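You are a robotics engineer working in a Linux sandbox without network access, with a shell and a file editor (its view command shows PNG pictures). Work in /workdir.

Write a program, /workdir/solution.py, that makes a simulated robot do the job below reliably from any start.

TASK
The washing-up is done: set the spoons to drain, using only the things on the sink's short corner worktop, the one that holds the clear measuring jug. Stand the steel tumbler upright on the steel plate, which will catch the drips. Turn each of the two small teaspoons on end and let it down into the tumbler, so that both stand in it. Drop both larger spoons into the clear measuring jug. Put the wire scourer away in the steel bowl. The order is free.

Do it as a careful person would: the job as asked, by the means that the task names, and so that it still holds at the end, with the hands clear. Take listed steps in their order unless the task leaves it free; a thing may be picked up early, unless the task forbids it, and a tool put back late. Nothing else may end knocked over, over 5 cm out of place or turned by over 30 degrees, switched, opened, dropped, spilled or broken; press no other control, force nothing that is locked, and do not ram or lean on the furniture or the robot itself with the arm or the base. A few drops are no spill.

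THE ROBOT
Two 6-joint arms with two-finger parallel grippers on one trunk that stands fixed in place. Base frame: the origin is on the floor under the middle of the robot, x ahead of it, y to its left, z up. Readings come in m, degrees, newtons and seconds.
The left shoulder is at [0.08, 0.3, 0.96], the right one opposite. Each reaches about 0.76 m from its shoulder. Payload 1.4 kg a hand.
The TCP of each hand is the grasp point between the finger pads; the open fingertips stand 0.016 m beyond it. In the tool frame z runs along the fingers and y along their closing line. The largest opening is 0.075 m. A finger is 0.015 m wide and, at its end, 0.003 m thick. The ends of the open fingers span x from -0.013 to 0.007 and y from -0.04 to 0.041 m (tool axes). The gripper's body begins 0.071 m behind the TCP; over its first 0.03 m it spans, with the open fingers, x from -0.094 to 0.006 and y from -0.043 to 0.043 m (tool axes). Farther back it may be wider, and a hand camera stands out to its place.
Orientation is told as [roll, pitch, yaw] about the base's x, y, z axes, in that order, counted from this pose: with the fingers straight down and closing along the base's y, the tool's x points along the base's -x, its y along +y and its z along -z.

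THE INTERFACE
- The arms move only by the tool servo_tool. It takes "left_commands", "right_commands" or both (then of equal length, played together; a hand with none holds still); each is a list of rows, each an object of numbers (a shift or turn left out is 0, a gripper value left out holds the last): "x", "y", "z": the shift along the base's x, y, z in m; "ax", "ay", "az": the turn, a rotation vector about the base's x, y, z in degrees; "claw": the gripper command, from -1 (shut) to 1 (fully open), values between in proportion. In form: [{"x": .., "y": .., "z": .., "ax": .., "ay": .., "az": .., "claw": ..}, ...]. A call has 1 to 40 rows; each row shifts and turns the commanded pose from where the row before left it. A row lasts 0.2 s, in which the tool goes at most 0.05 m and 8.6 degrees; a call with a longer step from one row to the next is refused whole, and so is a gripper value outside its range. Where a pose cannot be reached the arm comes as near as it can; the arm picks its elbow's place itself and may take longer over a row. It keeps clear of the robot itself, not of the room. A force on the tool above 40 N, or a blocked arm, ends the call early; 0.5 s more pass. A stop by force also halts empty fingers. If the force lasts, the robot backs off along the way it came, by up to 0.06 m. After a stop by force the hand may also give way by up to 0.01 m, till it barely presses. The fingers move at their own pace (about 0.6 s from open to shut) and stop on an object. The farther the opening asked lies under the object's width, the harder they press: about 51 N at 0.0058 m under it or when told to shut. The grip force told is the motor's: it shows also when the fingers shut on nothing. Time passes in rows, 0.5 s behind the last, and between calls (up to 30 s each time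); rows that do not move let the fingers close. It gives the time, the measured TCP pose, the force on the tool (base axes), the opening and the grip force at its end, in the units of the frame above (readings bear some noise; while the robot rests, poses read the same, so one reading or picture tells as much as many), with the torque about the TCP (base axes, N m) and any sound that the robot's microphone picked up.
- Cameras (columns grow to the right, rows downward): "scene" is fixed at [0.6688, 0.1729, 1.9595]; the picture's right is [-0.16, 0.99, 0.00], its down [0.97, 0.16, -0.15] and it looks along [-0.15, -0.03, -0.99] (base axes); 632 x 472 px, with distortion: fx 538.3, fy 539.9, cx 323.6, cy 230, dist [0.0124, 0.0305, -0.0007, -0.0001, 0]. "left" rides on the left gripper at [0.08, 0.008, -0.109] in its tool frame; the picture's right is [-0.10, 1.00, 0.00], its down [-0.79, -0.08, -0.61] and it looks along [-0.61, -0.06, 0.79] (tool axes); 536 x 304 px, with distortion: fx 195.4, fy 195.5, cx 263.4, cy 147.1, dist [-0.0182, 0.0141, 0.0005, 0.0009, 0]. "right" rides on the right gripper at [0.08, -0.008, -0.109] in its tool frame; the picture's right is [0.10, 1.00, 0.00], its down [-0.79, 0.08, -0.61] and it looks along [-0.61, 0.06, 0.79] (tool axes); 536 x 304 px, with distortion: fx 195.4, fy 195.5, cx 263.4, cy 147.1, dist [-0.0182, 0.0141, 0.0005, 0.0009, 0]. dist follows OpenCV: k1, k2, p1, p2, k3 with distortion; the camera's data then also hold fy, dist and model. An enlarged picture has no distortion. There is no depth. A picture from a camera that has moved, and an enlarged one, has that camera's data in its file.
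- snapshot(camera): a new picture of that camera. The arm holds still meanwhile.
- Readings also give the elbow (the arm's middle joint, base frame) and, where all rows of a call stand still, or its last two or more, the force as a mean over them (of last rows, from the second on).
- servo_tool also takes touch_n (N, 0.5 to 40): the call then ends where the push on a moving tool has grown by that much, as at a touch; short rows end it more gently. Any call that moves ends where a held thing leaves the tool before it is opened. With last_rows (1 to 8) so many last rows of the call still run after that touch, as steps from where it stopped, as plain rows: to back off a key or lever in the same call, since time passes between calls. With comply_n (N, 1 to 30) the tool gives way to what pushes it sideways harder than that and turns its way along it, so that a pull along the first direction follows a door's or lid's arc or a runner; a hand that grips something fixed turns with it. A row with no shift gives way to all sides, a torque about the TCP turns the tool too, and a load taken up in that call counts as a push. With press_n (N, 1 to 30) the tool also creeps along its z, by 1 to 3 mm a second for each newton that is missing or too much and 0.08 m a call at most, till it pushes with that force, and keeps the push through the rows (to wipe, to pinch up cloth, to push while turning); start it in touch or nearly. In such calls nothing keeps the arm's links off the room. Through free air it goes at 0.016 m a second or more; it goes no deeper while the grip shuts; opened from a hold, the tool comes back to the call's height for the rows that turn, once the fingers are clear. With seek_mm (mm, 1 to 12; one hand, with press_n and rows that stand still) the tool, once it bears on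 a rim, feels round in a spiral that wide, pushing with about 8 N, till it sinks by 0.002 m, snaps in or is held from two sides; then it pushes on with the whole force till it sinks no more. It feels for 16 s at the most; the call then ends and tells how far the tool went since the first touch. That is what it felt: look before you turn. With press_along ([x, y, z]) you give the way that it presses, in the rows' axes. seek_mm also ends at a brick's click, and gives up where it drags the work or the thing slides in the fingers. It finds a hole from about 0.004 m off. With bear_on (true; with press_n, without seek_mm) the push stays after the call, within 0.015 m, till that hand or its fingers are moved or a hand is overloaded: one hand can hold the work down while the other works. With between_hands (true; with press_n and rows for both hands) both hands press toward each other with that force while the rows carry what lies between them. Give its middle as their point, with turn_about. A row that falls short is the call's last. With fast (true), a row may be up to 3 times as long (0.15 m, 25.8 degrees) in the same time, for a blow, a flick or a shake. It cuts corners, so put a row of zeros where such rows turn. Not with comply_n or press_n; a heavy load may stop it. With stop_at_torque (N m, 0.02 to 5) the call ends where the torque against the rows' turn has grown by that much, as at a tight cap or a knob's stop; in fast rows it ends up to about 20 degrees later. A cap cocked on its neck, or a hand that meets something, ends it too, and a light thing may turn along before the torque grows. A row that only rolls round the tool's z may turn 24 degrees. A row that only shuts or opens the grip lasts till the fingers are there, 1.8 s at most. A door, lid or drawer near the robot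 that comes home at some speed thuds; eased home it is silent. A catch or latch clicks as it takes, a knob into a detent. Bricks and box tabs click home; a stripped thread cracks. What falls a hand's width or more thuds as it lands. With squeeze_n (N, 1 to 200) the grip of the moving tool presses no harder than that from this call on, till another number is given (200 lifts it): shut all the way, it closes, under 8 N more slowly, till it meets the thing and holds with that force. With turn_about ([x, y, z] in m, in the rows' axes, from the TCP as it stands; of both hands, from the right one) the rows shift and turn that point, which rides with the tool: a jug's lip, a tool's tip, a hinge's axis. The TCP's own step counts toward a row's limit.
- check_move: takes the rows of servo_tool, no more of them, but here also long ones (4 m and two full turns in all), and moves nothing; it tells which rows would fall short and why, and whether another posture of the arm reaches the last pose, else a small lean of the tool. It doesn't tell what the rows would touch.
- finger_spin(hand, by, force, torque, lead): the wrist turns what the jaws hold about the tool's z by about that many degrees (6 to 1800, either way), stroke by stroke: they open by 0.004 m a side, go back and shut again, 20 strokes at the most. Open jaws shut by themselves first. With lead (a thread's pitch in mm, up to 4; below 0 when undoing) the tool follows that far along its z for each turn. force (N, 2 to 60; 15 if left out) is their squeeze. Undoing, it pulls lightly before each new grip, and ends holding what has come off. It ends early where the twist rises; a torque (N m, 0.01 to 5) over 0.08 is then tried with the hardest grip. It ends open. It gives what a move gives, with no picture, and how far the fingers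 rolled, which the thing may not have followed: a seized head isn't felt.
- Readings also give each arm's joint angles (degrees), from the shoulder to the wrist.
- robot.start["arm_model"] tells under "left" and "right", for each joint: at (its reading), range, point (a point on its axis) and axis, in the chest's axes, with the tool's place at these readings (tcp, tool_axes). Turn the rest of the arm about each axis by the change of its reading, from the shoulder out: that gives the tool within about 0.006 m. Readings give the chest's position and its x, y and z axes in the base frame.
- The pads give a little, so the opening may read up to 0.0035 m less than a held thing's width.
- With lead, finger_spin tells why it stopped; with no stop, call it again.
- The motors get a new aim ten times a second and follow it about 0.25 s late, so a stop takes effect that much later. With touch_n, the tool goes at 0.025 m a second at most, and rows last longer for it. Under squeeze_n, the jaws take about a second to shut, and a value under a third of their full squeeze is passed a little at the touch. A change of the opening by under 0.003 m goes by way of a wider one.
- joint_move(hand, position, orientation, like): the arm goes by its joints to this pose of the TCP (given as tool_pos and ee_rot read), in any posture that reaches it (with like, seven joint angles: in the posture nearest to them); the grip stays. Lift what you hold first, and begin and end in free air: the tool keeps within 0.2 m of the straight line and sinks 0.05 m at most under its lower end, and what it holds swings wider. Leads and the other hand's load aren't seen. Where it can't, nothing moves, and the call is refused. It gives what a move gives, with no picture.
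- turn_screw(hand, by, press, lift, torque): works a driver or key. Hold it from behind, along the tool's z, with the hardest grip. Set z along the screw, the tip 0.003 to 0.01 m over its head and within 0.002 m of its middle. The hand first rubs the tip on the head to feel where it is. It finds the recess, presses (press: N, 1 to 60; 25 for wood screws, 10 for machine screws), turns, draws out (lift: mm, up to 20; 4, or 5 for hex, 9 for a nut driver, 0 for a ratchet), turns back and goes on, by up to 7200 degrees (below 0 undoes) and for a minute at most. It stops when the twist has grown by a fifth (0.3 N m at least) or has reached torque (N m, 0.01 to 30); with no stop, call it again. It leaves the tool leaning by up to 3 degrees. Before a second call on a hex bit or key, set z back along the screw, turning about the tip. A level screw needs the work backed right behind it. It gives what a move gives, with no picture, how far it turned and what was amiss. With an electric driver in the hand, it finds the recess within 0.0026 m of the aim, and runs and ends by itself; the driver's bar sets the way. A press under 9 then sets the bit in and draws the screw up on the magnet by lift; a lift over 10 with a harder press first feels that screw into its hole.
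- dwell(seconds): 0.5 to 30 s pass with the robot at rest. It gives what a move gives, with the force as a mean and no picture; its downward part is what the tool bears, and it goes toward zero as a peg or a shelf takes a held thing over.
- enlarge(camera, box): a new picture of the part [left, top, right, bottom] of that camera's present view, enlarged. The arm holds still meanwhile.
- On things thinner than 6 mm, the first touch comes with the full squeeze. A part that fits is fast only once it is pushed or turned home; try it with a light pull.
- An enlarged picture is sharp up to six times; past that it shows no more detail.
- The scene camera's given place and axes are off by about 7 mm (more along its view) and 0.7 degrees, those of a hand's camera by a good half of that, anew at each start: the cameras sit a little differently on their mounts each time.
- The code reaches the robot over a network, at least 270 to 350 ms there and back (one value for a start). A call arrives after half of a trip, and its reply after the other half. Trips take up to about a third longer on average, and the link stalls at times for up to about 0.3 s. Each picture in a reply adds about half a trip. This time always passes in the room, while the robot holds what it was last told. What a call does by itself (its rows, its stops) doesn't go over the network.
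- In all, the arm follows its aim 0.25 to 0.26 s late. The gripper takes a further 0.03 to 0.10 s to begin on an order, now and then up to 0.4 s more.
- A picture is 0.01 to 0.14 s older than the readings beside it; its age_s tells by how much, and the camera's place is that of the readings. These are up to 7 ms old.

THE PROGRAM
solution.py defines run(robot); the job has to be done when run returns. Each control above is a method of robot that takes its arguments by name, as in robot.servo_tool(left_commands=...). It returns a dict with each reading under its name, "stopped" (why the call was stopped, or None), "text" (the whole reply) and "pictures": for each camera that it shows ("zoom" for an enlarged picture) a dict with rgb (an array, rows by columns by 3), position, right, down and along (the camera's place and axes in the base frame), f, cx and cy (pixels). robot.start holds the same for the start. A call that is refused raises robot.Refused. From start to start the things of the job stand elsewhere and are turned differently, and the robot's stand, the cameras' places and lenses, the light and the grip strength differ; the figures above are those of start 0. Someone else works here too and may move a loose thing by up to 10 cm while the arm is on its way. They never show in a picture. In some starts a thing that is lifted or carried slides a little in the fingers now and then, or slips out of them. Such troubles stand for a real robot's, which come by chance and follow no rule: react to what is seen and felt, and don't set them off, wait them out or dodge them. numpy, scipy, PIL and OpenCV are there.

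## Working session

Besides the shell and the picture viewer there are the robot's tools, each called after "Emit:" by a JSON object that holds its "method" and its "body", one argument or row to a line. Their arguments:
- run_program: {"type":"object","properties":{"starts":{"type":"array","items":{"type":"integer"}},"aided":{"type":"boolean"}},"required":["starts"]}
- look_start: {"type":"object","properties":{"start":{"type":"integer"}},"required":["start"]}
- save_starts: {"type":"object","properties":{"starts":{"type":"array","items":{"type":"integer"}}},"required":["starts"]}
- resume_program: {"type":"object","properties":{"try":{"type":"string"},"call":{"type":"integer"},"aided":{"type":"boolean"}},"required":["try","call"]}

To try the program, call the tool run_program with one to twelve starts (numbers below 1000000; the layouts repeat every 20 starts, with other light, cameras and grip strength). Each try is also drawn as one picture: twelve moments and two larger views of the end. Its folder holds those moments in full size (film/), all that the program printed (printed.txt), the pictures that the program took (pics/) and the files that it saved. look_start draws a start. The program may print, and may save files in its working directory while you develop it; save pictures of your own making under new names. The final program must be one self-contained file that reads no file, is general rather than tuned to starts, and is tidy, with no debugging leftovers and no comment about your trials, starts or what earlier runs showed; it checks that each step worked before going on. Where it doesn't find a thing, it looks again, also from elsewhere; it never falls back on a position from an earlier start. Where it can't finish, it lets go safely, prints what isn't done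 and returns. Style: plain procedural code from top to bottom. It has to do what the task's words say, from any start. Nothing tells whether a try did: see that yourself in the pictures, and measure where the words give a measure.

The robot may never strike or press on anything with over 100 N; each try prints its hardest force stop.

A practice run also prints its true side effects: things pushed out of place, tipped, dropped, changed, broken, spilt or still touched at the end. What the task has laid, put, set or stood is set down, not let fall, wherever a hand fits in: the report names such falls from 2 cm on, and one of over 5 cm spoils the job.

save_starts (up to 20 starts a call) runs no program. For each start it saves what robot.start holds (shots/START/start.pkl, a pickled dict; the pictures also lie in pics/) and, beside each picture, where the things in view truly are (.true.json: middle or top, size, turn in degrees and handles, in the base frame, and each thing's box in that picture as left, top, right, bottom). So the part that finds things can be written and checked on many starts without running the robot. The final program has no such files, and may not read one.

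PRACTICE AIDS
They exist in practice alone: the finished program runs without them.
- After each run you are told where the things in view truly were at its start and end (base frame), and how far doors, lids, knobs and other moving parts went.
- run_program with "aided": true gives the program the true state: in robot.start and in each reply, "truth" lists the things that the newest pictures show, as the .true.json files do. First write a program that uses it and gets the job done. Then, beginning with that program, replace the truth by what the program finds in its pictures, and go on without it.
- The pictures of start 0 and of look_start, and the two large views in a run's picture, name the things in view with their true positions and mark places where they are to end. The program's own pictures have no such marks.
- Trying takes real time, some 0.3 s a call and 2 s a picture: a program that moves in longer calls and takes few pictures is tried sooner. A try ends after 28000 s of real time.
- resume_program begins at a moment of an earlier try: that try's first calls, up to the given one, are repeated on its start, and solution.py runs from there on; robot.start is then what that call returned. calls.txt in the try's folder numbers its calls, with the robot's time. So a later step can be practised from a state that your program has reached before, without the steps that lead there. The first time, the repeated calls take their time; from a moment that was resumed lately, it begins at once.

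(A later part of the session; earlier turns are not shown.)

```bash
cd /workdir; cat src/30_view.py
```

```text
# ---------------------------------------------------------------- top views

CELL = 0.001
CORNER = np.array([0.15, -0.25])
GRID = vector(CORNER[0] + CELL * np.arange(860)[:, None], CORNER[1] + CELL * np.arange(980), TOP)


def blur(image, sigma):
    return cv2.GaussianBlur(image.astype(np.float32), (0, 0), sigma)


def blur_where(image, mask, sigma):
    return blur(image * mask, sigma) / (blur(mask, sigma) + 1e-4)


def shrink(mask, cells):
    return cv2.erode(mask.astype(np.uint8), np.ones((2 * cells + 1,) * 2, np.uint8)) > 0


def rectify(picture, usable=None):
    """The picture's log brightness on the worktop's plane, and where it has any."""
    light = np.log(picture["rgb"].mean(2, dtype=np.float32) + 10)
    inside = np.zeros(light.shape, np.uint8)
    inside[2:-2, 2:-2] = 1 if usable is None else usable[2:-2, 2:-2]
    where = project(picture, GRID).astype(np.float32)
    return cv2.remap(light, where, None, cv2.INTER_CUBIC), cv2.remap(inside, where, None, cv2.INTER_NEAREST) > 0


def make_view(eye, light, seen):
    """A top view: brightness, its edges and thin bright lines (both up to 1 in length), and where they are known.

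    An edge points up the slope. A line is given by its normal, with the angle doubled.
    """
    smooth = blur_where(light, seen, 0.9)
    slope = np.dstack(np.gradient(smooth))
    (xx, xy), (_, yy) = np.gradient(slope[..., 0]), np.gradient(slope[..., 1])
    seen, bend = shrink(seen, 2), np.dstack([yy - xx, -2 * xy])
    return {"eye": np.array(eye), "light": light, "seen": seen,
            "edges": slope / (norm(slope)[..., None] + 0.06) * seen[..., None],
            "lines": bend / (norm(bend)[..., None] + 0.008) * seen[..., None]}


def join_views(overview, tiles):
    """One top view from enlarged pictures, each brought to the overview's exposure."""
    base, seen = rectify(overview)
    light = base.copy()
    for tile in tiles:
        part, inside = rectify(tile)
        inside &= seen
        part += blur_where(base - blur(part, 1.0), shrink(inside, 3), 14)
        light[inside] = part[inside]
    return make_view(overview["position"], light, seen)


def flatten(view, points):
    """The cells of the view at which points above the worktop show."""
    eye = view["eye"]
    spread = (eye[2] - TOP) / np.maximum(eye[2] - points[..., 2:], 1e-3)
    return (eye[:2] + (points[..., :2] - eye[:2]) * spread - CORNER) / CELL


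def raise_to(view, cells, height):
    """The points at this height that show at these cells."""
    eye = view["eye"]
    xy = eye[:2] + (CORNER + cells * CELL - eye[:2]) * (eye[2] - height) / (eye[2] - TOP)
    return vector(xy[..., 0], xy[..., 1], height)


def look_up(image, cells):
    return map_coordinates(image, np.moveaxis(cells, -1, 0), output=np.float32, order=1)


# ---------------------------------------------------------------- finding things

LEAST_SCORES = {"plate": 0.5, "bowl": 0.5, "jug": 0.42, "scourer": 0.4, "tumbler": 0.48, "spoon": 0.38, "teaspoon": 0.38}
SPOON_BOWL = np.abs(np.arange(80) - 39.5) < 16  # the bowl's points in a spoon's outline
AROUND = level(np.linspace(0, 2 * np.pi, 96, endpoint=False))[:, :2]


def outward(loop):
    """Outward normals of an anticlockwise loop."""
    along = unit(np.roll(loop, -1, -2) - np.roll(loop, 1, -2))
    return vector(along[..., 1], -along[..., 0])


def doubled(v):
    """Directions with their angles doubled, so that opposite ones become equal."""
    return np.stack([v[..., 0] ** 2 - v[..., 1] ** 2, 2 * v[..., 0] * v[..., 1]], -1)


def agreement(field, loop, directions):
    return sum(look_up(field[..., k], loop) * directions[..., k] for k in (0, 1))


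def contrast(view, loop):
    """For each point of a loop of cells, how clearly the view gets darker outward (-1 to 1)."""
    return agreement(view["edges"], loop, -outward(loop))


def ring(centre, radius, count=72):
    return centre[..., None, :] + radius * level(np.linspace(0, 2 * np.pi, count, endpoint=False))


def spoon_points(kind, share, side=0.0, face_down=False):
    """Points of a spoon in its own frame: x from its middle toward the bowl, z above the worktop."""
    width, height = np.interp(share, *SPOON_WIDTH), np.interp(share, *SPOON_HEIGHT)
    if face_down:
        width, height = np.minimum(width, 0.88 * width + 0.004), 0.072 + 0.053 * share - height
    return LENGTHS[kind] * vector(share - 0.5, side * width, height)


def spoon_outline(spoon):
    """Points round a lying spoon, or round each of many."""
    share = np.r_[0, 0.012, np.linspace(0.03, 0.66, 22), np.linspace(0.69, 0.97, 14), 0.985, 1]
    loop = np.vstack([spoon_points(spoon["kind"], share[::-side], side, spoon["face_down"]) for side in (-1, 1)])
    return spoon["at"][..., None, :] + loop @ back(about(2, spoon["yaw"]))


def spoon_match(view, spoon):
    """How clearly each point of a spoon's outline shows, and whether it is in view.

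    Off the dark worktop a spoon may be darker than what is round it.
    """
    loop = flatten(view, spoon_outline(spoon))
    match = contrast(view, loop)
    if "light_ground" in view:
        match = np.where(look_up(view["light_ground"], loop) > 0.5, 0.8 * np.abs(match), match)
    return match, look_up(view["seen"], loop)


def spoon_score(view, spoon):
    """Both the bowl and the handle have to match."""
    match, seen = spoon_match(view, spoon)
    parts = [match[..., part].sum(-1) / np.maximum(seen[..., part].sum(-1), 16) for part in (SPOON_BOWL, ~SPOON_BOWL)]
    return (np.mean(parts, 0) + np.min(parts, 0)) / 2


def vessel_outline(view, kind, place, foot):
    """The cells round an upright vessel at (x, y, scale): its rim, and the jug's foot where that sticks out."""
    foot_radius, rim_radius, height, _ = SHAPES[kind]
    x, y, scale = place[..., 0], place[..., 1], place[..., 2, None, None]
    base, rim = (flatten(view, ring(vector(x, y, foot + z), radius * scale, 96))
                 for radius, z in ((foot_radius, 0), (rim_radius, height)))
    sticks_out = np.sum((base - rim) * AROUND, -1, keepdims=True) > 0
    return np.where(sticks_out & (kind == "jug"), base, rim)


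def vessel_match(view, kind, outline):
    """How clearly each point of a vessel's outline shows. The tumbler's rim is a thin bright line."""
    if kind == "tumbler":
        return agreement(view["lines"], outline, doubled(AROUND))
    match = agreement(view["edges"], outline, -AROUND)
    return np.maximum(match, -0.5 * match)


def vessel_score(view, kind, place, foot):
    outline = vessel_outline(view, kind, place, foot)
    return vessel_match(view, kind, outline).sum(-1) / np.maximum(look_up(view["seen"], outline).sum(-1), 50)


def lying_outline(view, place):
    """The cells round a tumbler that lies on its side at (x, y, yaw), with its rim toward the yaw."""
    foot, rim, height, _ = SHAPES["tumbler"]
    along, across = np.clip(np.sqrt(2) * AROUND, -1, 1).T[..., None]
    middle, axis = vector(place[..., :1], place[..., 1:2], TOP + (foot + rim) / 2), level(place[..., 2:])
    side = unit(np.cross(view["eye"] - middle, axis))
    facing = np.sign(np.sum((view["eye"] - middle) * axis, -1, keepdims=True))
    outward_of_axis = across * side + facing * along * np.sqrt(1 - across ** 2) * np.cross(side, axis)
    return flatten(view, middle + along * height / 2 * axis + (foot + rim + along * (rim - foot)) / 2 * outward_of_axis)


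def lying_score(view, place):
    """The outline has to match, and what is inside it has to be brighter than the worktop."""
    loop = lying_outline(view, place)
    match, inner = contrast(view, loop), 0.7 * loop + 0.3 * loop.mean(-2, keepdims=True)
    bright = np.mean(look_up(view["light"], inner) > np.log(100), -1)
    return bright * np.maximum(match, -0.5 * match).sum(-1) / np.maximum(look_up(view["seen"], loop).sum(-1), 70)


def climb(score, place, steps):
    """Searches round a place in finer and finer steps; gives the best place and its score."""
    offsets = combinations(*[np.arange(-2, 3)] * len(steps)).T * steps
    for scale in (1, 0.5, 0.25):
        places = place + offsets * scale
        values = score(places)
        place = places[np.argmax(values)]
    return place, float(values.max())


def cell_points(view, height):
    """For each cell, the point at this height that shows there."""
    return raise_to(view, (GRID[..., :2] - CORNER) / CELL, height)


def sweep(field, loop, directions):
    """The mean agreement of a field with directions along a loop round (0, 0), for the loop shifted to each cell."""
    cells = np.rint(loop).astype(int)
    reach = np.abs(cells).max()
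    kernel = np.zeros((2 * reach + 1, 2 * reach + 1, 2), np.float32)
    np.add.at(kernel, tuple((cells + reach).T), directions / len(loop))
    return sum(cv2.filter2D(field[..., k], -1, kernel[..., k], borderType=cv2.BORDER_CONSTANT) for k in (0, 1))


def peaks(values, count, apart):
    """Indices of the highest values, each some cells from the others."""
    values, found = values.copy(), []
    for _ in range(count):
        i, j = np.unravel_index(np.argmax(values), values.shape)
        if values[i, j] <= 0:
            break
        found.append((i, j))
        values[max(i - apart, 0):i + apart + 1, max(j - apart, 0):j + apart + 1] = 0
    return found


def covered(view, points, cells=4):
    """The cells on and near the convex shape that the points span."""
    mask = np.zeros(GRID.shape[:2], np.uint8)
    hull = cv2.convexHull(np.clip(flatten(view, points.reshape(-1, 3)), -3000, 3000)[:, ::-1].astype(np.int32))
    cv2.fillConvexPoly(mask, hull, 1)
    cv2.polylines(mask, [hull], True, 1, 2 * cells + 1)
    return mask > 0


def without(view, mask):
    keep = ~mask[..., None]
    return dict(view, edges=view["edges"] * keep, lines=view["lines"] * keep, seen=view["seen"] & ~mask)


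def silhouette(view, thing):
    """The cells that a thing covers."""
    kind, at = thing["kind"], thing["at"]
    if kind in LENGTHS:
        return covered(view, spoon_outline(thing)[SPOON_BOWL], 3) | covered(view, spoon_outline(thing)[~SPOON_BOWL], 3)
    if thing.get("lying"):
        return covered(view, body_points(thing))
    foot_radius, rim_radius, height, _ = SHAPES[kind]
    mask = covered(view, np.array([ring(at, foot_radius), ring(at + height * UP, rim_radius)]))
    if kind == "jug":
        for low, high in (((0.05, -0.014, 0.03), (0.103, 0.014, 0.135)), ((-0.073, -0.02, 0.12), (-0.04, 0.02, 0.145))):
            mask |= covered(view, at + combinations(*zip(low, high)).T @ about(2, thing["yaw"]).T)
    return mask


def find_bounds(view):
    """The wall on the left, the worktop's front edge and the sink's rim on the right, each as a line."""
    bounds = {}
    for name, axis, sign, places, span in (("wall", 1, 1, (0.4, 0.71), (0.35, 0.9)),
                                           ("front", 0, -1, (0.17, 0.45), (-0.1, 0.45)),
                                           ("sink", 1, -1, (-0.24, 0.1), (0.45, 0.85))):
        place, slope = combinations(np.arange(*places, CELL), np.arange(-0.03, 0.031, 0.005))
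        along = np.arange(*span, 0.005)
        across = place[:, None] + slope[:, None] * along
        cells = (vector(*((across, along) if axis == 0 else (along, across))) - CORNER) / CELL
        step = 6 * np.eye(2)[axis]
        rise = sign * (look_up(view["light"], cells + step) - look_up(view["light"], cells - step))
        values = (sign * look_up(view["edges"][..., axis], cells) * np.clip(rise, 0, 0.8)).mean(1)
        if name == "sink":
            values *= place > place[values > 0.6 * values.max()].max() - 0.015
        bounds[name] = (place[np.argmax(values)], slope[np.argmax(values)])
    return bounds


def inside_by(bounds, name, points):
    """How far points lie on the worktop's side of one of its bounds."""
    place, slope = bounds[name]
    x, y = points[..., 0], points[..., 1]
    if name == "front":
        return x - place - slope * y
    return place + slope * x - y if name == "wall" else y - place - slope * x


def on_worktop(bounds, points, margin):
    return np.all([inside_by(bounds, name, points) > margin for name in bounds], axis=0)


def find_vessel(view, bounds, kind, foot=TOP, near=None, radius=0.0):
    """The best match for an upright vessel, anywhere or near a point."""
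    rim = vessel_outline(view, kind, np.r_[view["eye"][:2], 1], foot)
    points = cell_points(view, foot + SHAPES[kind][2])
    allowed = on_worktop(bounds, points, SHAPES[kind][0] - 0.02)
    if near is not None:
        allowed &= norm(points[..., :2] - near[:2]) < radius
    values = sweep(view["lines"] if kind == "tumbler" else doubled(view["edges"]), rim - rim.mean(0), doubled(AROUND))
    best = {"kind": kind, "at": np.zeros(3), "yaw": 0.0, "score": 0.0}
    for index in peaks(values * allowed, 8, 3):
        place = np.r_[points[index][:2], 1]
        place, score = climb(lambda p: vessel_score(view, kind, p, foot), place, [0.0012, 0.0012, 0.012])
        if score > best["score"]:
            best.update(at=np.r_[place[:2], foot], scale=place[2], score=score)
    if kind == "jug":
        best["yaw"] = find_handle(view, best)
    return best


def find_handle(view, jug):
    """The direction of the jug's handle, by its two sides and the spout opposite."""
    def sides(loop):
        match = contrast(view, flatten(view, jug["at"] + loop @ back(about(2, yaw))))
        return vector(match[:, 1:11].mean(1), match[:, 13:23].mean(1))

    yaw = np.arange(0, 360, 2) * DEG
    reach, side = np.linspace(0.064, 0.098, 12), np.linspace(0.032, -0.032, 24)
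    handle = np.max([sides(np.vstack([vector(reach, -half, 0.125), vector(reach[::-1], half, 0.125)]))
                     for half in (0.0095, 0.011, 0.0125)], 0)
    spout = sides(vector(-0.072 + 0.68 * np.abs(side), side, SHAPES["jug"][2]))
    return yaw[np.argmax(handle.sum(1) + handle.min(1) + np.abs(spout).mean(1))]


def find_bowl(view, bounds):
    """The rims of bowl and jug look equally wide from above, but the bowl's is sharper and its inside brighter."""
    def likeness(thing):
        inside = covered(view, ring(thing["at"] + SHAPES["bowl"][2] * UP, 0.9 * SHAPES["bowl"][1]), 0)
        return thing["score"] + 0.5 * view["light"][inside].mean() if thing["score"] > LEAST_SCORES["bowl"] else 0

    first = find_vessel(view, bounds, "bowl")
    return max(first, find_vessel(without(view, silhouette(view, first)), bounds, "bowl"), key=likeness)


def find_tumbler(view, bounds):
    """The best match for the tumbler, upright or on its side; in that case its two long sides are looked for."""
    best = find_vessel(view, bounds, "tumbler")
    edges = cv2.resize(view["edges"], None, fx=0.5, fy=0.5, interpolation=cv2.INTER_AREA)
    points, yaws = cell_points(view, TOP + SHAPES["tumbler"][0])[::2, ::2], np.arange(0, 360, 6) * DEG
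    loops, sides = lying_outline(view, vector(*view["eye"][:2], yaws)) / 2, np.abs(AROUND[:, 1]) > 0.75
    values = np.array([sweep(edges, (loop - loop.mean(0))[sides], -outward(loop)[sides]) for loop in loops])
    for (i, j), half_turn in itertools.product(peaks(values.max(0) * on_worktop(bounds, points, 0.0), 8, 3), (0, np.pi)):
        place = np.r_[points[i, j, :2], yaws[np.argmax(values[:, i, j])] + half_turn]
        place, score = climb(lambda p: lying_score(view, p), place, [0.003, 0.003, 2 * DEG])
        if score > best["score"]:
            best = {"kind": "tumbler", "at": np.r_[place[:2], TOP], "yaw": place[2], "lying": True, "score": score}
    return best


def wires(view):
    """For each cell, how clearly strong edges run in all directions round it."""
    ex, ey = view["edges"][..., 0], view["edges"][..., 1]
    xx, yy, xy = blur(ex * ex, 3), blur(ey * ey, 3), blur(ex * ey, 3)
    return np.clip(((xx + yy) / 2 - np.sqrt((xx - yy) ** 2 / 4 + xy ** 2) - 0.05) / 0.11, 0, 1)


def find_scourer(view, bounds):
    """The scourer is a round patch of wires."""
    distance = norm(vector(np.arange(-46, 47)[:, None], np.arange(-46, 47))) * CELL
    body, around = (distance > 0.012) & (distance < 0.035), (distance > 0.038) & (distance < 0.046)
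    values = cv2.filter2D(wires(view), -1, (body / body.sum() - 0.7 * around / around.sum()).astype(np.float32))
    points = cell_points(view, TOP + 0.02)
    values *= on_worktop(bounds, points, -0.01)
    index = np.unravel_index(np.argmax(values), values.shape)
    return {"kind": "scourer", "at": np.r_[points[index][:2], TOP], "yaw": 0.0, "score": float(values[index])}


def fit_spoon(view, kind, oval, face_down):
    """The best match for a spoon whose bowl is near a point."""
    def spoon_at(place):
        middle = vector(place[..., 0], place[..., 1], TOP) - 0.34 * LENGTHS[kind] * level(place[..., 2])
        return {"kind": kind, "at": middle, "yaw": place[..., 2], "face_down": face_down}

    place = np.r_[oval[:2], 0]
    for shifts, turns in (([-0.001, 0.001], np.arange(360)), (np.arange(-0.004, 0.005, 0.002), np.arange(-8, 9))):
        places = place + combinations(shifts, shifts, turns * DEG).T
        place = places[np.argmax(spoon_score(view, spoon_at(places)))]
    place, score = climb(lambda p: spoon_score(view, spoon_at(p)), place, [0.001, 0.001, 0.5 * DEG])
    return dict(spoon_at(place), score=score)


def handle_runs_on(view, spoon):
    """Whether two straight edges go on past the end of the handle, as on a longer spoon."""
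    sides, across = np.array([-1, 1])[:, None, None], np.arange(0.001, 0.011, CELL)[:, None]
    along, axes = np.linspace(0.005, 0.03, 12), about(2, spoon["yaw"])
    cells = flatten(view, spoon["at"] + vector(-LENGTHS[spoon["kind"]] / 2 - along, sides * across, 0.005) @ axes.T)
    return agreement(view["edges"], cells, -sides[..., None] * axes[:2, 1]).mean(-1).max(-1).min() > 0.4


def find_spoons(view, bounds, earlier, dropped):
    """The spoons that lie flat, best first: ovals are looked for, then a handle on each.

    The places of earlier spoons are tried as well. A spoon that was dropped may lie face down.
    """
    def merit(spoon):
        return spoon_score(view, spoon) * (spoon["kind"] == "spoon" or not handle_runs_on(view, spoon))

    edges = cv2.resize(view["edges"], None, fx=0.5, fy=0.5, interpolation=cv2.INTER_AREA)
    points, found, spoons = cell_points(view, TOP + 0.01)[::2, ::2], [], []
    for kind, face_down in itertools.product(LENGTHS, {False, dropped}):
        half_axes = np.array([0.16, 0.103]) * LENGTHS[kind] * (0.93 if face_down else 1)
        ovals = [AROUND[::2] * half_axes / CELL / 2 @ about(2, yaw)[:2, :2].T for yaw in np.arange(0, 180, 20) * DEG]
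        values = np.max([sweep(edges, oval, -outward(oval)) for oval in ovals], 0) * on_worktop(bounds, points, -0.04)
        places = [points[index] for index in peaks(values, 12, 5)]
        places += [old["at"] + 0.34 * LENGTHS[kind] * level(old["yaw"]) for old in earlier if old["kind"] == kind]
        found += [fit_spoon(view, kind, place, face_down) for place in places]
    found = [spoon for spoon in found if on_worktop(bounds, spoon["at"], 0.014)]
    while found := [spoon for spoon in found if spoon_score(view, spoon) > LEAST_SCORES[spoon["kind"]]]:
        best = max(found, key=merit)
        if merit(best) == 0:
            break
        spoons.append(best)
        view = dict(view, edges=view["edges"] * ~silhouette(view, best)[..., None])
    return spoons


def things_of(scene, *kinds):
    return [thing for thing in scene["things"] if thing["kind"] in kinds]


def apart_from(scene, thing):
    return dict(scene, things=[other for other in scene["things"] if other is not thing])


def unexplained(view, scene, *spared):
    """The view with the known things blanked out, but for some kinds."""
    masks = [silhouette(view, thing) for thing in scene["things"] if thing["kind"] not in spared]
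    return without(view, np.any(masks, 0)) if masks else view


def lacking(scene):
    """The kinds of which a thing is neither seen nor known to be put away."""
    return [kind for kind in LEAST_SCORES
            if len(things_of(scene, kind)) + scene["put away"].get(kind, 0) < (2 if kind in LENGTHS else 1)]


def find_things(view, scene, earlier):
    """Adds the things that a top view shows and the scene lacks."""
    bounds = scene["bounds"]
    for kind in [kind for kind in SHAPES if kind in lacking(scene)]:
        rest = unexplained(view, scene, *{"scourer": ("plate", "bowl"), "tumbler": ("plate",)}.get(kind, ()))
        find = {"bowl": find_bowl, "tumbler": find_tumbler, "scourer": find_scourer}.get(kind)
        thing = find(rest, bounds) if find else find_vessel(rest, bounds, kind)
        if thing["score"] > LEAST_SCORES[kind]:
            scene["things"].append(thing)
    light_ground = [~on_worktop(bounds, GRID, 0.0)] + [silhouette(view, plate) for plate in things_of(scene, "plate")]
    rest = dict(unexplained(view, scene, "plate"), light_ground=np.any(light_ground, 0))
    for spoon in find_spoons(rest, bounds, earlier, any("lifted" in hold for hold in scene["failed"])):
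        if len(things_of(scene, spoon["kind"])) < 2:
            scene["things"].append(spoon)


def presence(view, thing):
    """How clearly a thing shows where it is expected.

    A spoon may mirror the dark gripper, and the arm may hide two thirds of a vessel's rim.
    """
    kind, at = thing["kind"], thing["at"]
    if kind in LENGTHS:
        match, seen = spoon_match(view, thing)
        return (max(match.sum(), np.abs(match).sum() - 0.27 * seen.sum()) + 2) / (seen.sum() + 4)
    if kind == "scourer":
        spot = covered(view, ring(at + 0.025 * UP, 0.022), 0) & view["seen"]
        return (wires(view)[spot].sum() + 100) / (spot.sum() + 200)
    if thing.get("lying"):
        match = contrast(view, lying_outline(view, np.r_[at[:2], thing["yaw"]]))
    else:
        match = vessel_match(view, kind, vessel_outline(view, kind, np.r_[at[:2], thing["scale"]], at[2]))
    return np.convolve(np.tile(match, 2), np.full(32, 1 / 32)).max()


def change_in(view, earlier, vessel):
    """The area in which the vessel looks different than in an earlier view."""
    _, rim, height, _ = SHAPES[vessel["kind"]]
    mouth = covered(view, ring(vessel["at"] + height * UP, rim))
    return np.sum(norm(view["edges"] - earlier["edges"])[mouth] > 0.6) * CELL ** 2


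def standing_spoon(kind, vessel, lean, first_share):
    """Points up a spoon that leans in this direction, from the edge of a vessel's floor over the opposite rim."""
    foot, rim, height, floor = SHAPES[vessel["kind"]]
    low, high = vector(-0.85 * foot, 0, floor), vector(0.92 * rim, 0, height)
    points = low + LENGTHS[kind] * np.arange(first_share, 1.01, 0.04)[:, None] * unit(high - low)
    return vessel["at"] + points @ back(about(2, lean))


def find_lean(view, earlier, kind, vessel):
    """The direction in which a spoon leans that has come into a vessel since an earlier view."""
    leans = np.arange(0, 360, 4) * DEG
    upper_ends = flatten(view, standing_spoon(kind, vessel, leans, 0.84))
    return leans[np.argmax(look_up(blur(norm(view["edges"] - earlier["edges"]), 2), upper_ends).mean(1))]
```

```bash
cd /workdir; cat src/40_sight.py src/60_job.py
```

```text
# ---------------------------------------------------------------- looking

def look_down(robot, points):
    """A sharp top view of the area round these points, from enlarged pictures of the scene camera."""
    overview = robot.snapshot(camera="scene")["pictures"]["scene"]
    size, box = np.array(overview["rgb"].shape[1::-1]), np.array([240, 180])
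    where = np.clip(project(overview, points.reshape(-1, 3)), 0, size)
    low, high = where.min(0), where.max(0)
    counts = np.maximum(np.ceil((high - low - 10) / (box - 10)), 1).astype(int)
    corners = [np.linspace(low[k], high[k] - box[k], counts[k]) if counts[k] > 1 else [(low[k] + high[k] - box[k]) / 2]
               for k in (0, 1)]
    tiles = []
    for corner in np.clip(combinations(*corners).T, 0, size - box).astype(int):
        if np.all((where >= corner) & (where <= corner + box), 1).mean() > 0.01:
            tiles.append(robot.enlarge(camera="scene", box=np.r_[corner, corner + box].tolist())["pictures"]["zoom"])
    return join_views(overview, tiles)


def speckle(light, seen):
    """The worktop's fine pattern at an even strength, and where it shows."""
    seen = shrink(seen & (np.abs(blur(light, 1.5) - blur(light, 5)) < 0.2) & (light < np.log(160)), 3)
    pattern = (blur(light, 1) - blur_where(light, seen, 4)) * seen
    return np.clip(pattern / np.sqrt(blur_where(pattern ** 2, seen, 8) + 1e-5), -2.5, 2.5), seen


def past_fingers(arm, picture):
    """The part of a hand camera's picture that the gripper does not hide."""
    usable = np.ones(picture["rgb"].shape[:2], np.uint8)
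    camera = posed(picture, *arm["mount"])
    half = arm["opening"] / 2
    parts = [combinations((-0.1, 0.012), (-0.06, 0.06), (-0.075, -0.06)).T]
    for side in (-1, 1):
        parts.append(np.array([[0.011, half - 0.003, 0.02], [0.011, half + 0.007, 0.02], [-0.06, half - 0.003, -0.015],
                               [0.011, half + 0.04, -0.055], [-0.1, half + 0.03, -0.05], [0.011, half - 0.003, -0.06],
                               [-0.1, half - 0.003, -0.04]]) * [1, side, 1])
    for part in parts:
        cv2.fillConvexPoly(usable, cv2.convexHull(project(camera, part).astype(np.int32)), 0)
    return usable


def match_patches(pattern, picture, usable, search, half):
    """Points where patches of the worktop seem to be in a picture, and where they are in the pattern."""
    patches, seen = speckle(*rectify(picture, usable))
    rays = GRID - picture["position"]
    sharp = norm(rays) ** 2 / -rays[..., 2] / picture["f"] < 0.0035
    cover = cv2.blur((seen & sharp & (pattern != 0)).astype(np.float32), (2 * half + 1,) * 2)
    wide, pairs = half + search, []
    for i, j in 12 * np.argwhere(cover[wide:-wide - 1:12, wide:-wide - 1:12] > 0.55) + wide:
        fit = cv2.matchTemplate(pattern[i - wide:i + wide + 1, j - wide:j + wide + 1],
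                                patches[i - half:i + half + 1, j - half:j + half + 1], cv2.TM_CCORR) / (2 * half + 1) ** 2
        _, best, _, (b, a) = cv2.minMaxLoc(fit)
        if best > 0.15 and 0 < min(a, b) and max(a, b) < 2 * search:
            before, after = np.array([fit[a - 1, b], fit[a, b - 1]]), np.array([fit[a + 1, b], fit[a, b + 1]])
            shift = np.array([a, b]) - search + 0.5 * (before - after) / (before + after - 2 * best - 1e-9)
            pairs.append([GRID[i, j], GRID[i, j] + np.r_[shift * CELL, 0]])
    return np.swapaxes(np.reshape(pairs, (-1, 2, 3)), 0, 1)


def locate_camera(pattern, picture, usable):
    """The picture with its camera's place corrected by the worktop's speckle, or None."""
    def shifted(x):
        return posed(picture, picture["position"] + x[:3], turn(x[3:]) @ camera_axes(picture))

    def misfit(x):
        return np.r_[(project(shifted(x), true[kept]) - pixels[kept]).ravel(), x * [5, 5, 5, 1.25, 1.25, 1.25]]

    change = np.zeros(6)
    for search, half in ((30, 18), (8, 16), (3, 14)):
        seeming, true = match_patches(pattern, shifted(change), usable, search, half)
        if len(true) < 20:
            return None
        kept, pixels = np.ones(len(true), bool), project(shifted(change), seeming)
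        if search > 10:
            kept = cv2.estimateAffine2D(seeming[:, :2] / CELL, true[:, :2] / CELL, ransacReprojThreshold=3)[1].ravel() > 0
        change = least_squares(misfit, change, loss="cauchy", x_scale=[0.01] * 3 + [0.05] * 3).x
        agreeing = np.sum(norm(project(shifted(change), true) - pixels) < 1.5)
        if agreeing < max(12, 0.3 * len(true)):
            return None
    return shifted(change) if agreeing >= 60 else None


def fit_errors(arm):
    """Fits the arm's errors to the poses in which its camera was located, most closely to the last one."""
    joints, positions, axes = (np.array(part) for part in zip(*arm["sightings"]))
    weights = np.r_[np.ones(len(joints) - 1), 4][:, None]

    def misfit(x):
        position, R = camera_at(dict(arm, errors=x * ERROR_SIZES), joints)
        return np.r_[(weights * np.c_[(position - positions) / 0.001, turn_of(R @ back(axes)) / 0.004]).ravel(), x]

    arm["errors"] = least_squares(misfit, arm["errors"] / ERROR_SIZES, loss="soft_l1", f_scale=3).x * ERROR_SIZES


def look_from_hand(arm, pattern=None):
    """A top view from the hand's camera. Given the worktop's pattern, it also refines the arm's errors."""
    picture = arm["robot"].snapshot(camera=arm["side"])["pictures"][arm["side"]]
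    usable = past_fingers(arm, picture)
    for sag in [] if pattern is None else [0] if arm["sightings"] else [4, 7, 1, -2, 10]:
        guess = camera_at(arm, arm["joints"] + sag * DEG * np.eye(6)[3])
        located = locate_camera(pattern, posed(picture, *guess), usable)
        if located:
            arm["sightings"].append((arm["joints"], located["position"], camera_axes(located)))
            fit_errors(arm)
            break
    picture = posed(picture, *camera_at(arm, arm["joints"]))
    return make_view(picture["position"], *rectify(picture, usable))


def measure_mount(arm):
    """Corrects the camera's place on the gripper by the open fingertips, seen against the light wall."""
    side, sides = arm["side"], np.array([-1, 1])
    tips = vector(0.006, sides * (arm["opening"] / 2 + 0.0015), 0.0155)
    middle = project(posed(arm["robot"].start["pictures"][side], *arm["mount"]), tips).mean(0)
    box = np.r_[middle - [88, 50], middle + [88, 50]].astype(int).tolist()
    picture = arm["robot"].enlarge(camera=side, box=box)["pictures"]["zoom"]
    light = blur(picture["rgb"].mean(2), 0.7)
    _, parts = cv2.connectedComponents((light < 0.55 * np.median(light)).astype(np.uint8))
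    pixels = []
    for half in np.array_split(np.arange(light.shape[1]), 2):
        rows, columns = np.nonzero(parts == np.argmax(np.r_[0, np.bincount(parts[-1, half])[1:]]))
        pixels.append([columns[rows <= rows.min() + 2].mean(), rows.min()])
    position, axes = arm["mount"]
    fit = least_squares(lambda x: (project(posed(picture, position + x, axes), tips) - pixels).ravel(), np.zeros(3))
    if norm(fit.x) > 0.02 or np.abs(fit.fun).max() > 3:
        return False
    arm["mount"] = (position + fit.x, axes)
    return True
# ---------------------------------------------------------------- getting to know the worktop

WORKTOP = vector(np.arange(0.22, 0.92, 0.02)[:, None], np.arange(-0.18, 0.66, 0.02), TOP)
TARGETS = {"scourer": "bowl", "tumbler": "plate", "spoon": "jug", "teaspoon": "tumbler"}
# Poses as heading, distance from the shoulder, height, pitch and roll.
PARKING = {"left": (-68, 0.22, 1.03, 75), "right": (-30, 0.22, 1.03, 75)}
FACING_WALL = {"left": [(-10, 0.5, 1.14, 0), (0, 0.5, 1.16, -5)], "right": [(35, 0.5, 1.14, 0), (25, 0.5, 1.16, -5)]}
OVERLOOKS = {"left": [(-25, 0.58, 1.06, 45, 90), (-10, 0.61, 1.07, 30, -90), (-10, 0.45, 1.01, 60, -40),
                      (-30, 0.42, 1.01, 75, 90), (-20, 0.36, 1.0, 45, 0), (-5, 0.36, 1.0, 78, 0)],
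             "right": [(25, 0.59, 1.06, 40, 90), (30, 0.52, 1.02, 55, 0), (35, 0.42, 1.01, 75, -60),
                       (30, 0.44, 1.01, 70, 40)]}


def attempt(action, *arguments):
    """Whether an action went through; if not, the reason is printed."""
    try:
        action(*arguments)
    except RuntimeError as trouble:
        print(f"{action.__name__}: {trouble}")
        return False
    return True


def parked(arm):
    return solve_joints(arm["side"], around_shoulder(arm, *PARKING[arm["side"]]))


def clear_the_view(arm):
    """Raises the hand from where it starts and draws it back from the worktop."""
    position, R = tool_pose(arm)
    follow(arm, through(arm["aim"], joints_for(arm, (position + 0.08 * UP, R)), parked(arm)), FAST)


def park(arm, scene):
    """Draws the hand back from the worktop, high over things whose places may have changed."""
    for rises in ((10, 18, 30), (18, 30), (0, 5)):
        if attempt(travel, arm, scene, parked(arm), NO_LOAD, rises):
            break


def calibrated(arm):
    return len(arm["sightings"]) >= 3


def at_target(scene, thing):
    return not lies(thing) and any(norm((thing["at"] - target["at"])[:2]) < 0.055
                                   for target in things_of(scene, TARGETS[thing["kind"]]))


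def count_spoons(scene, before, kind):
    """A spoon counts as put away when it has just been carried, lies nowhere, and its vessel looks different."""
    lying, count = len(things_of(scene, kind)), scene["put away"][kind]
    for vessel in things_of(scene, TARGETS[kind]):
        if before["carried"] == kind and lying < len(things_of(before, kind)):
            count += int(change_in(scene["view"], before["view"], vessel) > 60e-6)
            scene["leans"][kind] = find_lean(scene["view"], before["view"], kind, vessel)
        vessel["spoons"] = lying < 2 and kind in scene["leans"]
        if vessel["spoons"]:
            vessel["standing"] = standing_spoon(kind, vessel, scene["leans"][kind], 0.0 if kind == "spoon" else 0.6)
    scene["put away"][kind] = min(count, 2 - lying)


def survey(robot, before, hand_views=()):
    """The scene as it is now. What the scene camera does not show is looked for in the views from a hand."""
    view = look_down(robot, WORKTOP)
    scene = dict(before, view=view, things=[], carried=None, pattern=speckle(view["light"], view["seen"])[0],
                 bounds=before["bounds"] or find_bounds(view))
    for old in things_of(before, *TARGETS.values()):
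        vessel = find_vessel(view, scene["bounds"], old["kind"], old["at"][2], old["at"], 0.015)
        if vessel["score"] > 0.8 * LEAST_SCORES[old["kind"]]:
            scene["things"].append(vessel)
    find_things(view, scene, before["things"])
    for hand_view in hand_views:
        if lacking(scene):
            find_things(hand_view, scene, before["things"])
    for tumbler in things_of(scene, "tumbler"):
        tumbler["at"][2] = TOP + SHAPES["plate"][3] * at_target(scene, tumbler)
    for kind in LENGTHS:
        count_spoons(scene, before, kind)
    return scene


def look_around(arm, scene):
    """Looks with the hand's camera from many poses, which calibrates the arm, and then surveys the scene anew."""
    for place in [] if arm["sightings"] else FACING_WALL[arm["side"]]:
        if attempt(travel, arm, scene, joints_for(arm, around_shoulder(arm, *place))) and measure_mount(arm):
            break
    views = []
    for place in OVERLOOKS[arm["side"]]:
        goal = joints_for(arm, around_shoulder(arm, *place))
        if clearance(arm, scene, goal, hand_shape(arm, WIDEST)) > 0.025 and attempt(travel, arm, scene, goal):
            view = look_from_hand(arm, scene["pattern"])
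            if arm["sightings"]:
                views.append(view)
    park(arm, scene)
    return survey(arm["robot"], scene, views[::-1])


# ---------------------------------------------------------------- taking and putting

# The stops on the way to a grasp: the distance left, the step, the tolerance along the tool's axes, and the
# most corrections. There are few at the last stop, where the fingertips may touch the worktop.
APPROACH = ((0.05, STEADY, 0.004, 4), (0.035, SLOW, (0.004, 0.001, 0.01), 4), (0.012, SLOW, (0.004, 0.0015, 0.01), 4),
            (0, SLOW, (0.004, 0.003, 0.0012), 2))
LEAST_PRESENCE = {"plate": 0.3, "bowl": 0.3, "jug": 0.3, "scourer": 0.12, "tumbler": 0.2, "spoon": 0.18, "teaspoon": 0.18}


def check_place(arm, scene, thing, view=None, margin=0.0):
    """Raises RuntimeError if a thing no longer shows where it was.

    If it was missed there before and then found again, it is only hard to see past the hand.
    """
    if thing["kind"] in TARGETS.values() and not lies(thing):
        view = look_down(arm["robot"], thing["at"])
    shows = presence(view or look_from_hand(arm), thing) > LEAST_PRESENCE[thing["kind"]] + margin
    if not shows and not any(same_place(thing, other) for other in scene["missed"]):
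        scene["missed"].append(thing)
        raise RuntimeError(f"the {thing['kind']} no longer shows where it was")


def check_not_moved(arm, scene, vessel):
    """Raises RuntimeError if a vessel, which the hand may well hide, shows clearly at another place."""
    view = unexplained(look_down(arm["robot"], vessel["at"]), apart_from(scene, vessel), "plate")
    found = find_vessel(view, scene["bounds"], vessel["kind"], vessel["at"][2], vessel["at"], 0.12)
    if (found["score"] > LEAST_SCORES[vessel["kind"]] and norm(found["at"] - vessel["at"]) > 0.015
            and presence(view, vessel) < 0.4):
        raise RuntimeError(f"the {vessel['kind']} has been moved")


def loaded(hold):
    return "lifted" in hold and 0.002 < hold["arm"]["opening"] < hold["opening"] - 0.003


def come_near(hold, scene):
    """Brings the hand before the thing. The tumbler tips easily, so the hand comes down to it while watching it."""
    arm, thing, (position, R) = hold["arm"], hold["thing"], hold["above"]
    stops = [(position + rise * UP, R) for rise in (0.085, 0.055, 0.03) if thing["kind"] == "tumbler" and not lies(thing)]
    stops = [pose for pose in stops if spare_range(joints_for(arm, pose)) > 0] + [hold["above"]]
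    travel(arm, scene, joints_for(arm, stops[0]))
    for pose in stops[1:]:
        check_place(arm, scene, thing, margin=0.2)
        slide_to(arm, pose, 1.5 * SLOW)


def take(hold, scene):
    """Approaches the thing while watching it, grips it and lifts it."""
    arm, thing = hold["arm"], hold["thing"]
    thing["spoons"] = False  # the usual berth round spoons in a vessel can't be kept when the vessel is gripped
    come_near(hold, scene)
    set_opening(arm, hold["opening"])
    view = look_from_hand(arm, scene["pattern"])
    position, R = hold["grasp"]
    for short, step, tolerance, tries in APPROACH:
        check_place(arm, scene, thing, view)
        pose, view = (position - short * R[:, 2], R), None
        slide_to(arm, pose, step)
        settle(arm, pose, tolerance, tries)
        if norm(tool_pose(arm)[0] - pose[0]) > 0.012:
            raise RuntimeError("something is in the fingers' way")
    set_opening(arm, 0)
    if abs(arm["opening"] - hold["width"]) > 0.002 + 0.15 * hold["width"]:
        raise RuntimeError(f"the fingers did not close on the {thing['kind']} as meant")
    position, R = hold["gripped"] = tool_pose(arm)
    hold["load"], scene["carried"] = load_in_hand(thing, hold["gripped"]), thing["kind"]
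    hold["lifted"] = (position + 0.035 * UP - 0.012 * level(reach_heading(arm, position)), R)
    slide_to(arm, hold["lifted"], SLOW)


def put(hold, scene):
    """Carries the load to its target, or to a free place, lowers it and lets go."""
    arm, thing, target = hold["arm"], hold["thing"], hold["target"]
    (entry, end), cost = plan_release(hold, scene, target) if target else plan_laying(hold, scene)
    if cost == np.inf:
        raise RuntimeError("the load can't be put down as it is held")
    travel(arm, scene, joints_for(arm, entry), hold["load"])
    hold["entry"] = entry
    settle(arm, entry, 0.003)
    if target:
        check_place(arm, scene, target)
    lower(arm, end)
    if target:
        check_not_moved(arm, scene, target)
    position, R = tool_pose(arm)
    points = position + hold["load"] @ R.T
    highest = 0.05 if thing["kind"] != "spoon" else 0.105 if hold["end"] > 0 else 0.08
    if points[:, 2].min() > TOP + highest:
        raise RuntimeError("the load does not go down")
    if not loaded(hold):
        raise RuntimeError("the load has left the fingers")
    if target and thing["kind"] in LENGTHS:
        target["spoons"] = True
    elif target:
        thing["at"] = np.r_[points[0, :2], TOP + SHAPES[target["kind"]][3]]
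    set_opening(arm, letting_go(hold))


def put_back(hold, scene):
    """Lowers the load to where it was taken."""
    arm = hold["arm"]
    if "entry" in hold:
        slide_to(arm, hold.pop("entry"), SLOW)
    if norm(tool_pose(arm)[0] - hold["lifted"][0]) > 0.045:
        travel(arm, scene, joints_for(arm, hold["lifted"]), hold["load"], (18, 30))
    lower(arm, (hold["gripped"][0] + 0.001 * UP, hold["gripped"][1]))


def withdraw(hold):
    """Opens the fingers and draws them back along themselves, and upward."""
    arm = hold["arm"]
    if arm["opening"] < hold["opening"] - 0.003:
        set_opening(arm, hold["opening"])
    position, R = tool_pose(arm)
    behind, rise = combinations((0.06, 0.04, 0.02, 0), (0.01, 0.03, 0.06))
    ends = position - behind[:, None] * R[:, 2] + rise[:, None] * UP
    costs = 50 * np.abs(behind - 0.06) + (10 if "lifted" in hold else -10) * rise
    costs += 9 * (spare_range(joints_for(arm, (ends, R[None]))) < -3 * DEG)
    slide_to(arm, (ends[np.argmin(costs)], R), 1.5 * SLOW)
    set_opening(arm, WIDEST)


def carry_out(hold, scene):
    """Moves one thing. After any trouble it is put back, if it is still held, and the hand comes free."""
    rest = apart_from(scene, hold["thing"])
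    if not (attempt(take, hold, scene) and attempt(put, hold, rest)):
        scene["failed"].append(hold)
        for _ in range(3):
            if not loaded(hold) or attempt(put_back, hold, rest):
                break
    for _ in range(3):
        if attempt(withdraw, hold):
            break


# ---------------------------------------------------------------- the job

# The tumbler is carried empty, and spoons that stand in the jug may bar the way to the bowl.
WAITS_FOR = {"teaspoon": "tumbler", "spoon": "scourer"}


def pending(scene):
    """What is still to be moved. A spoon that will go in bowl first leads, since it leaves more room in the jug."""
    things = sorted(scene["things"], key=lambda thing: thing["kind"] == "spoon" and np.cos(thing["yaw"]))
    return [thing for kind in TARGETS for thing in things if thing["kind"] == kind and not at_target(scene, thing)]


def next_hold(arms, scene):
    """The first thing that is easy to take, or else the easiest."""
    things, best, least = pending(scene), None, np.inf
    for thing in things:
        waits = any(other["kind"] == WAITS_FOR.get(thing["kind"]) for other in things)
        for target in things_of(scene, TARGETS[thing["kind"]]):
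            if lies(target) or 20 * waits >= least:
                continue
            hold = plan_step(arms if thing["kind"] == "scourer" else arms[:1], scene, thing, target)
            if hold and hold["total"] < 4 and not waits:
                return hold
            if hold and hold["total"] + 20 * waits < least:
                best, least = hold, hold["total"] + 20 * waits
    return best


def run(robot):
    arms = [make_arm(robot, side) for side in ("left", "right")]
    for arm in arms:
        attempt(clear_the_view, arm)
    scene = survey(robot, {"bounds": None, "things": [], "put away": dict.fromkeys(LENGTHS, 0), "leans": {},
                           "carried": None, "failed": [], "missed": []})
    for _ in range(30):
        if lacking(scene) or not calibrated(arms[0]):
            scene = look_around(arms[0], scene)
        hold = next_hold(arms, scene)
        if not hold:
            break
        if calibrated(hold["arm"]):
            carry_out(hold, scene)
            park(hold["arm"], scene)
            scene = survey(robot, scene)
        else:
            scene = look_around(hold["arm"], scene)
    for thing in pending(scene):
        print(f"Not done: the {thing['kind']} has not been brought to the {TARGETS[thing['kind']]}.")
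    for kind in lacking(scene):
        print(f"Not done: a {kind} could not be found.")
    if not pending(scene) and not lacking(scene):
        print("The job is done.")
```

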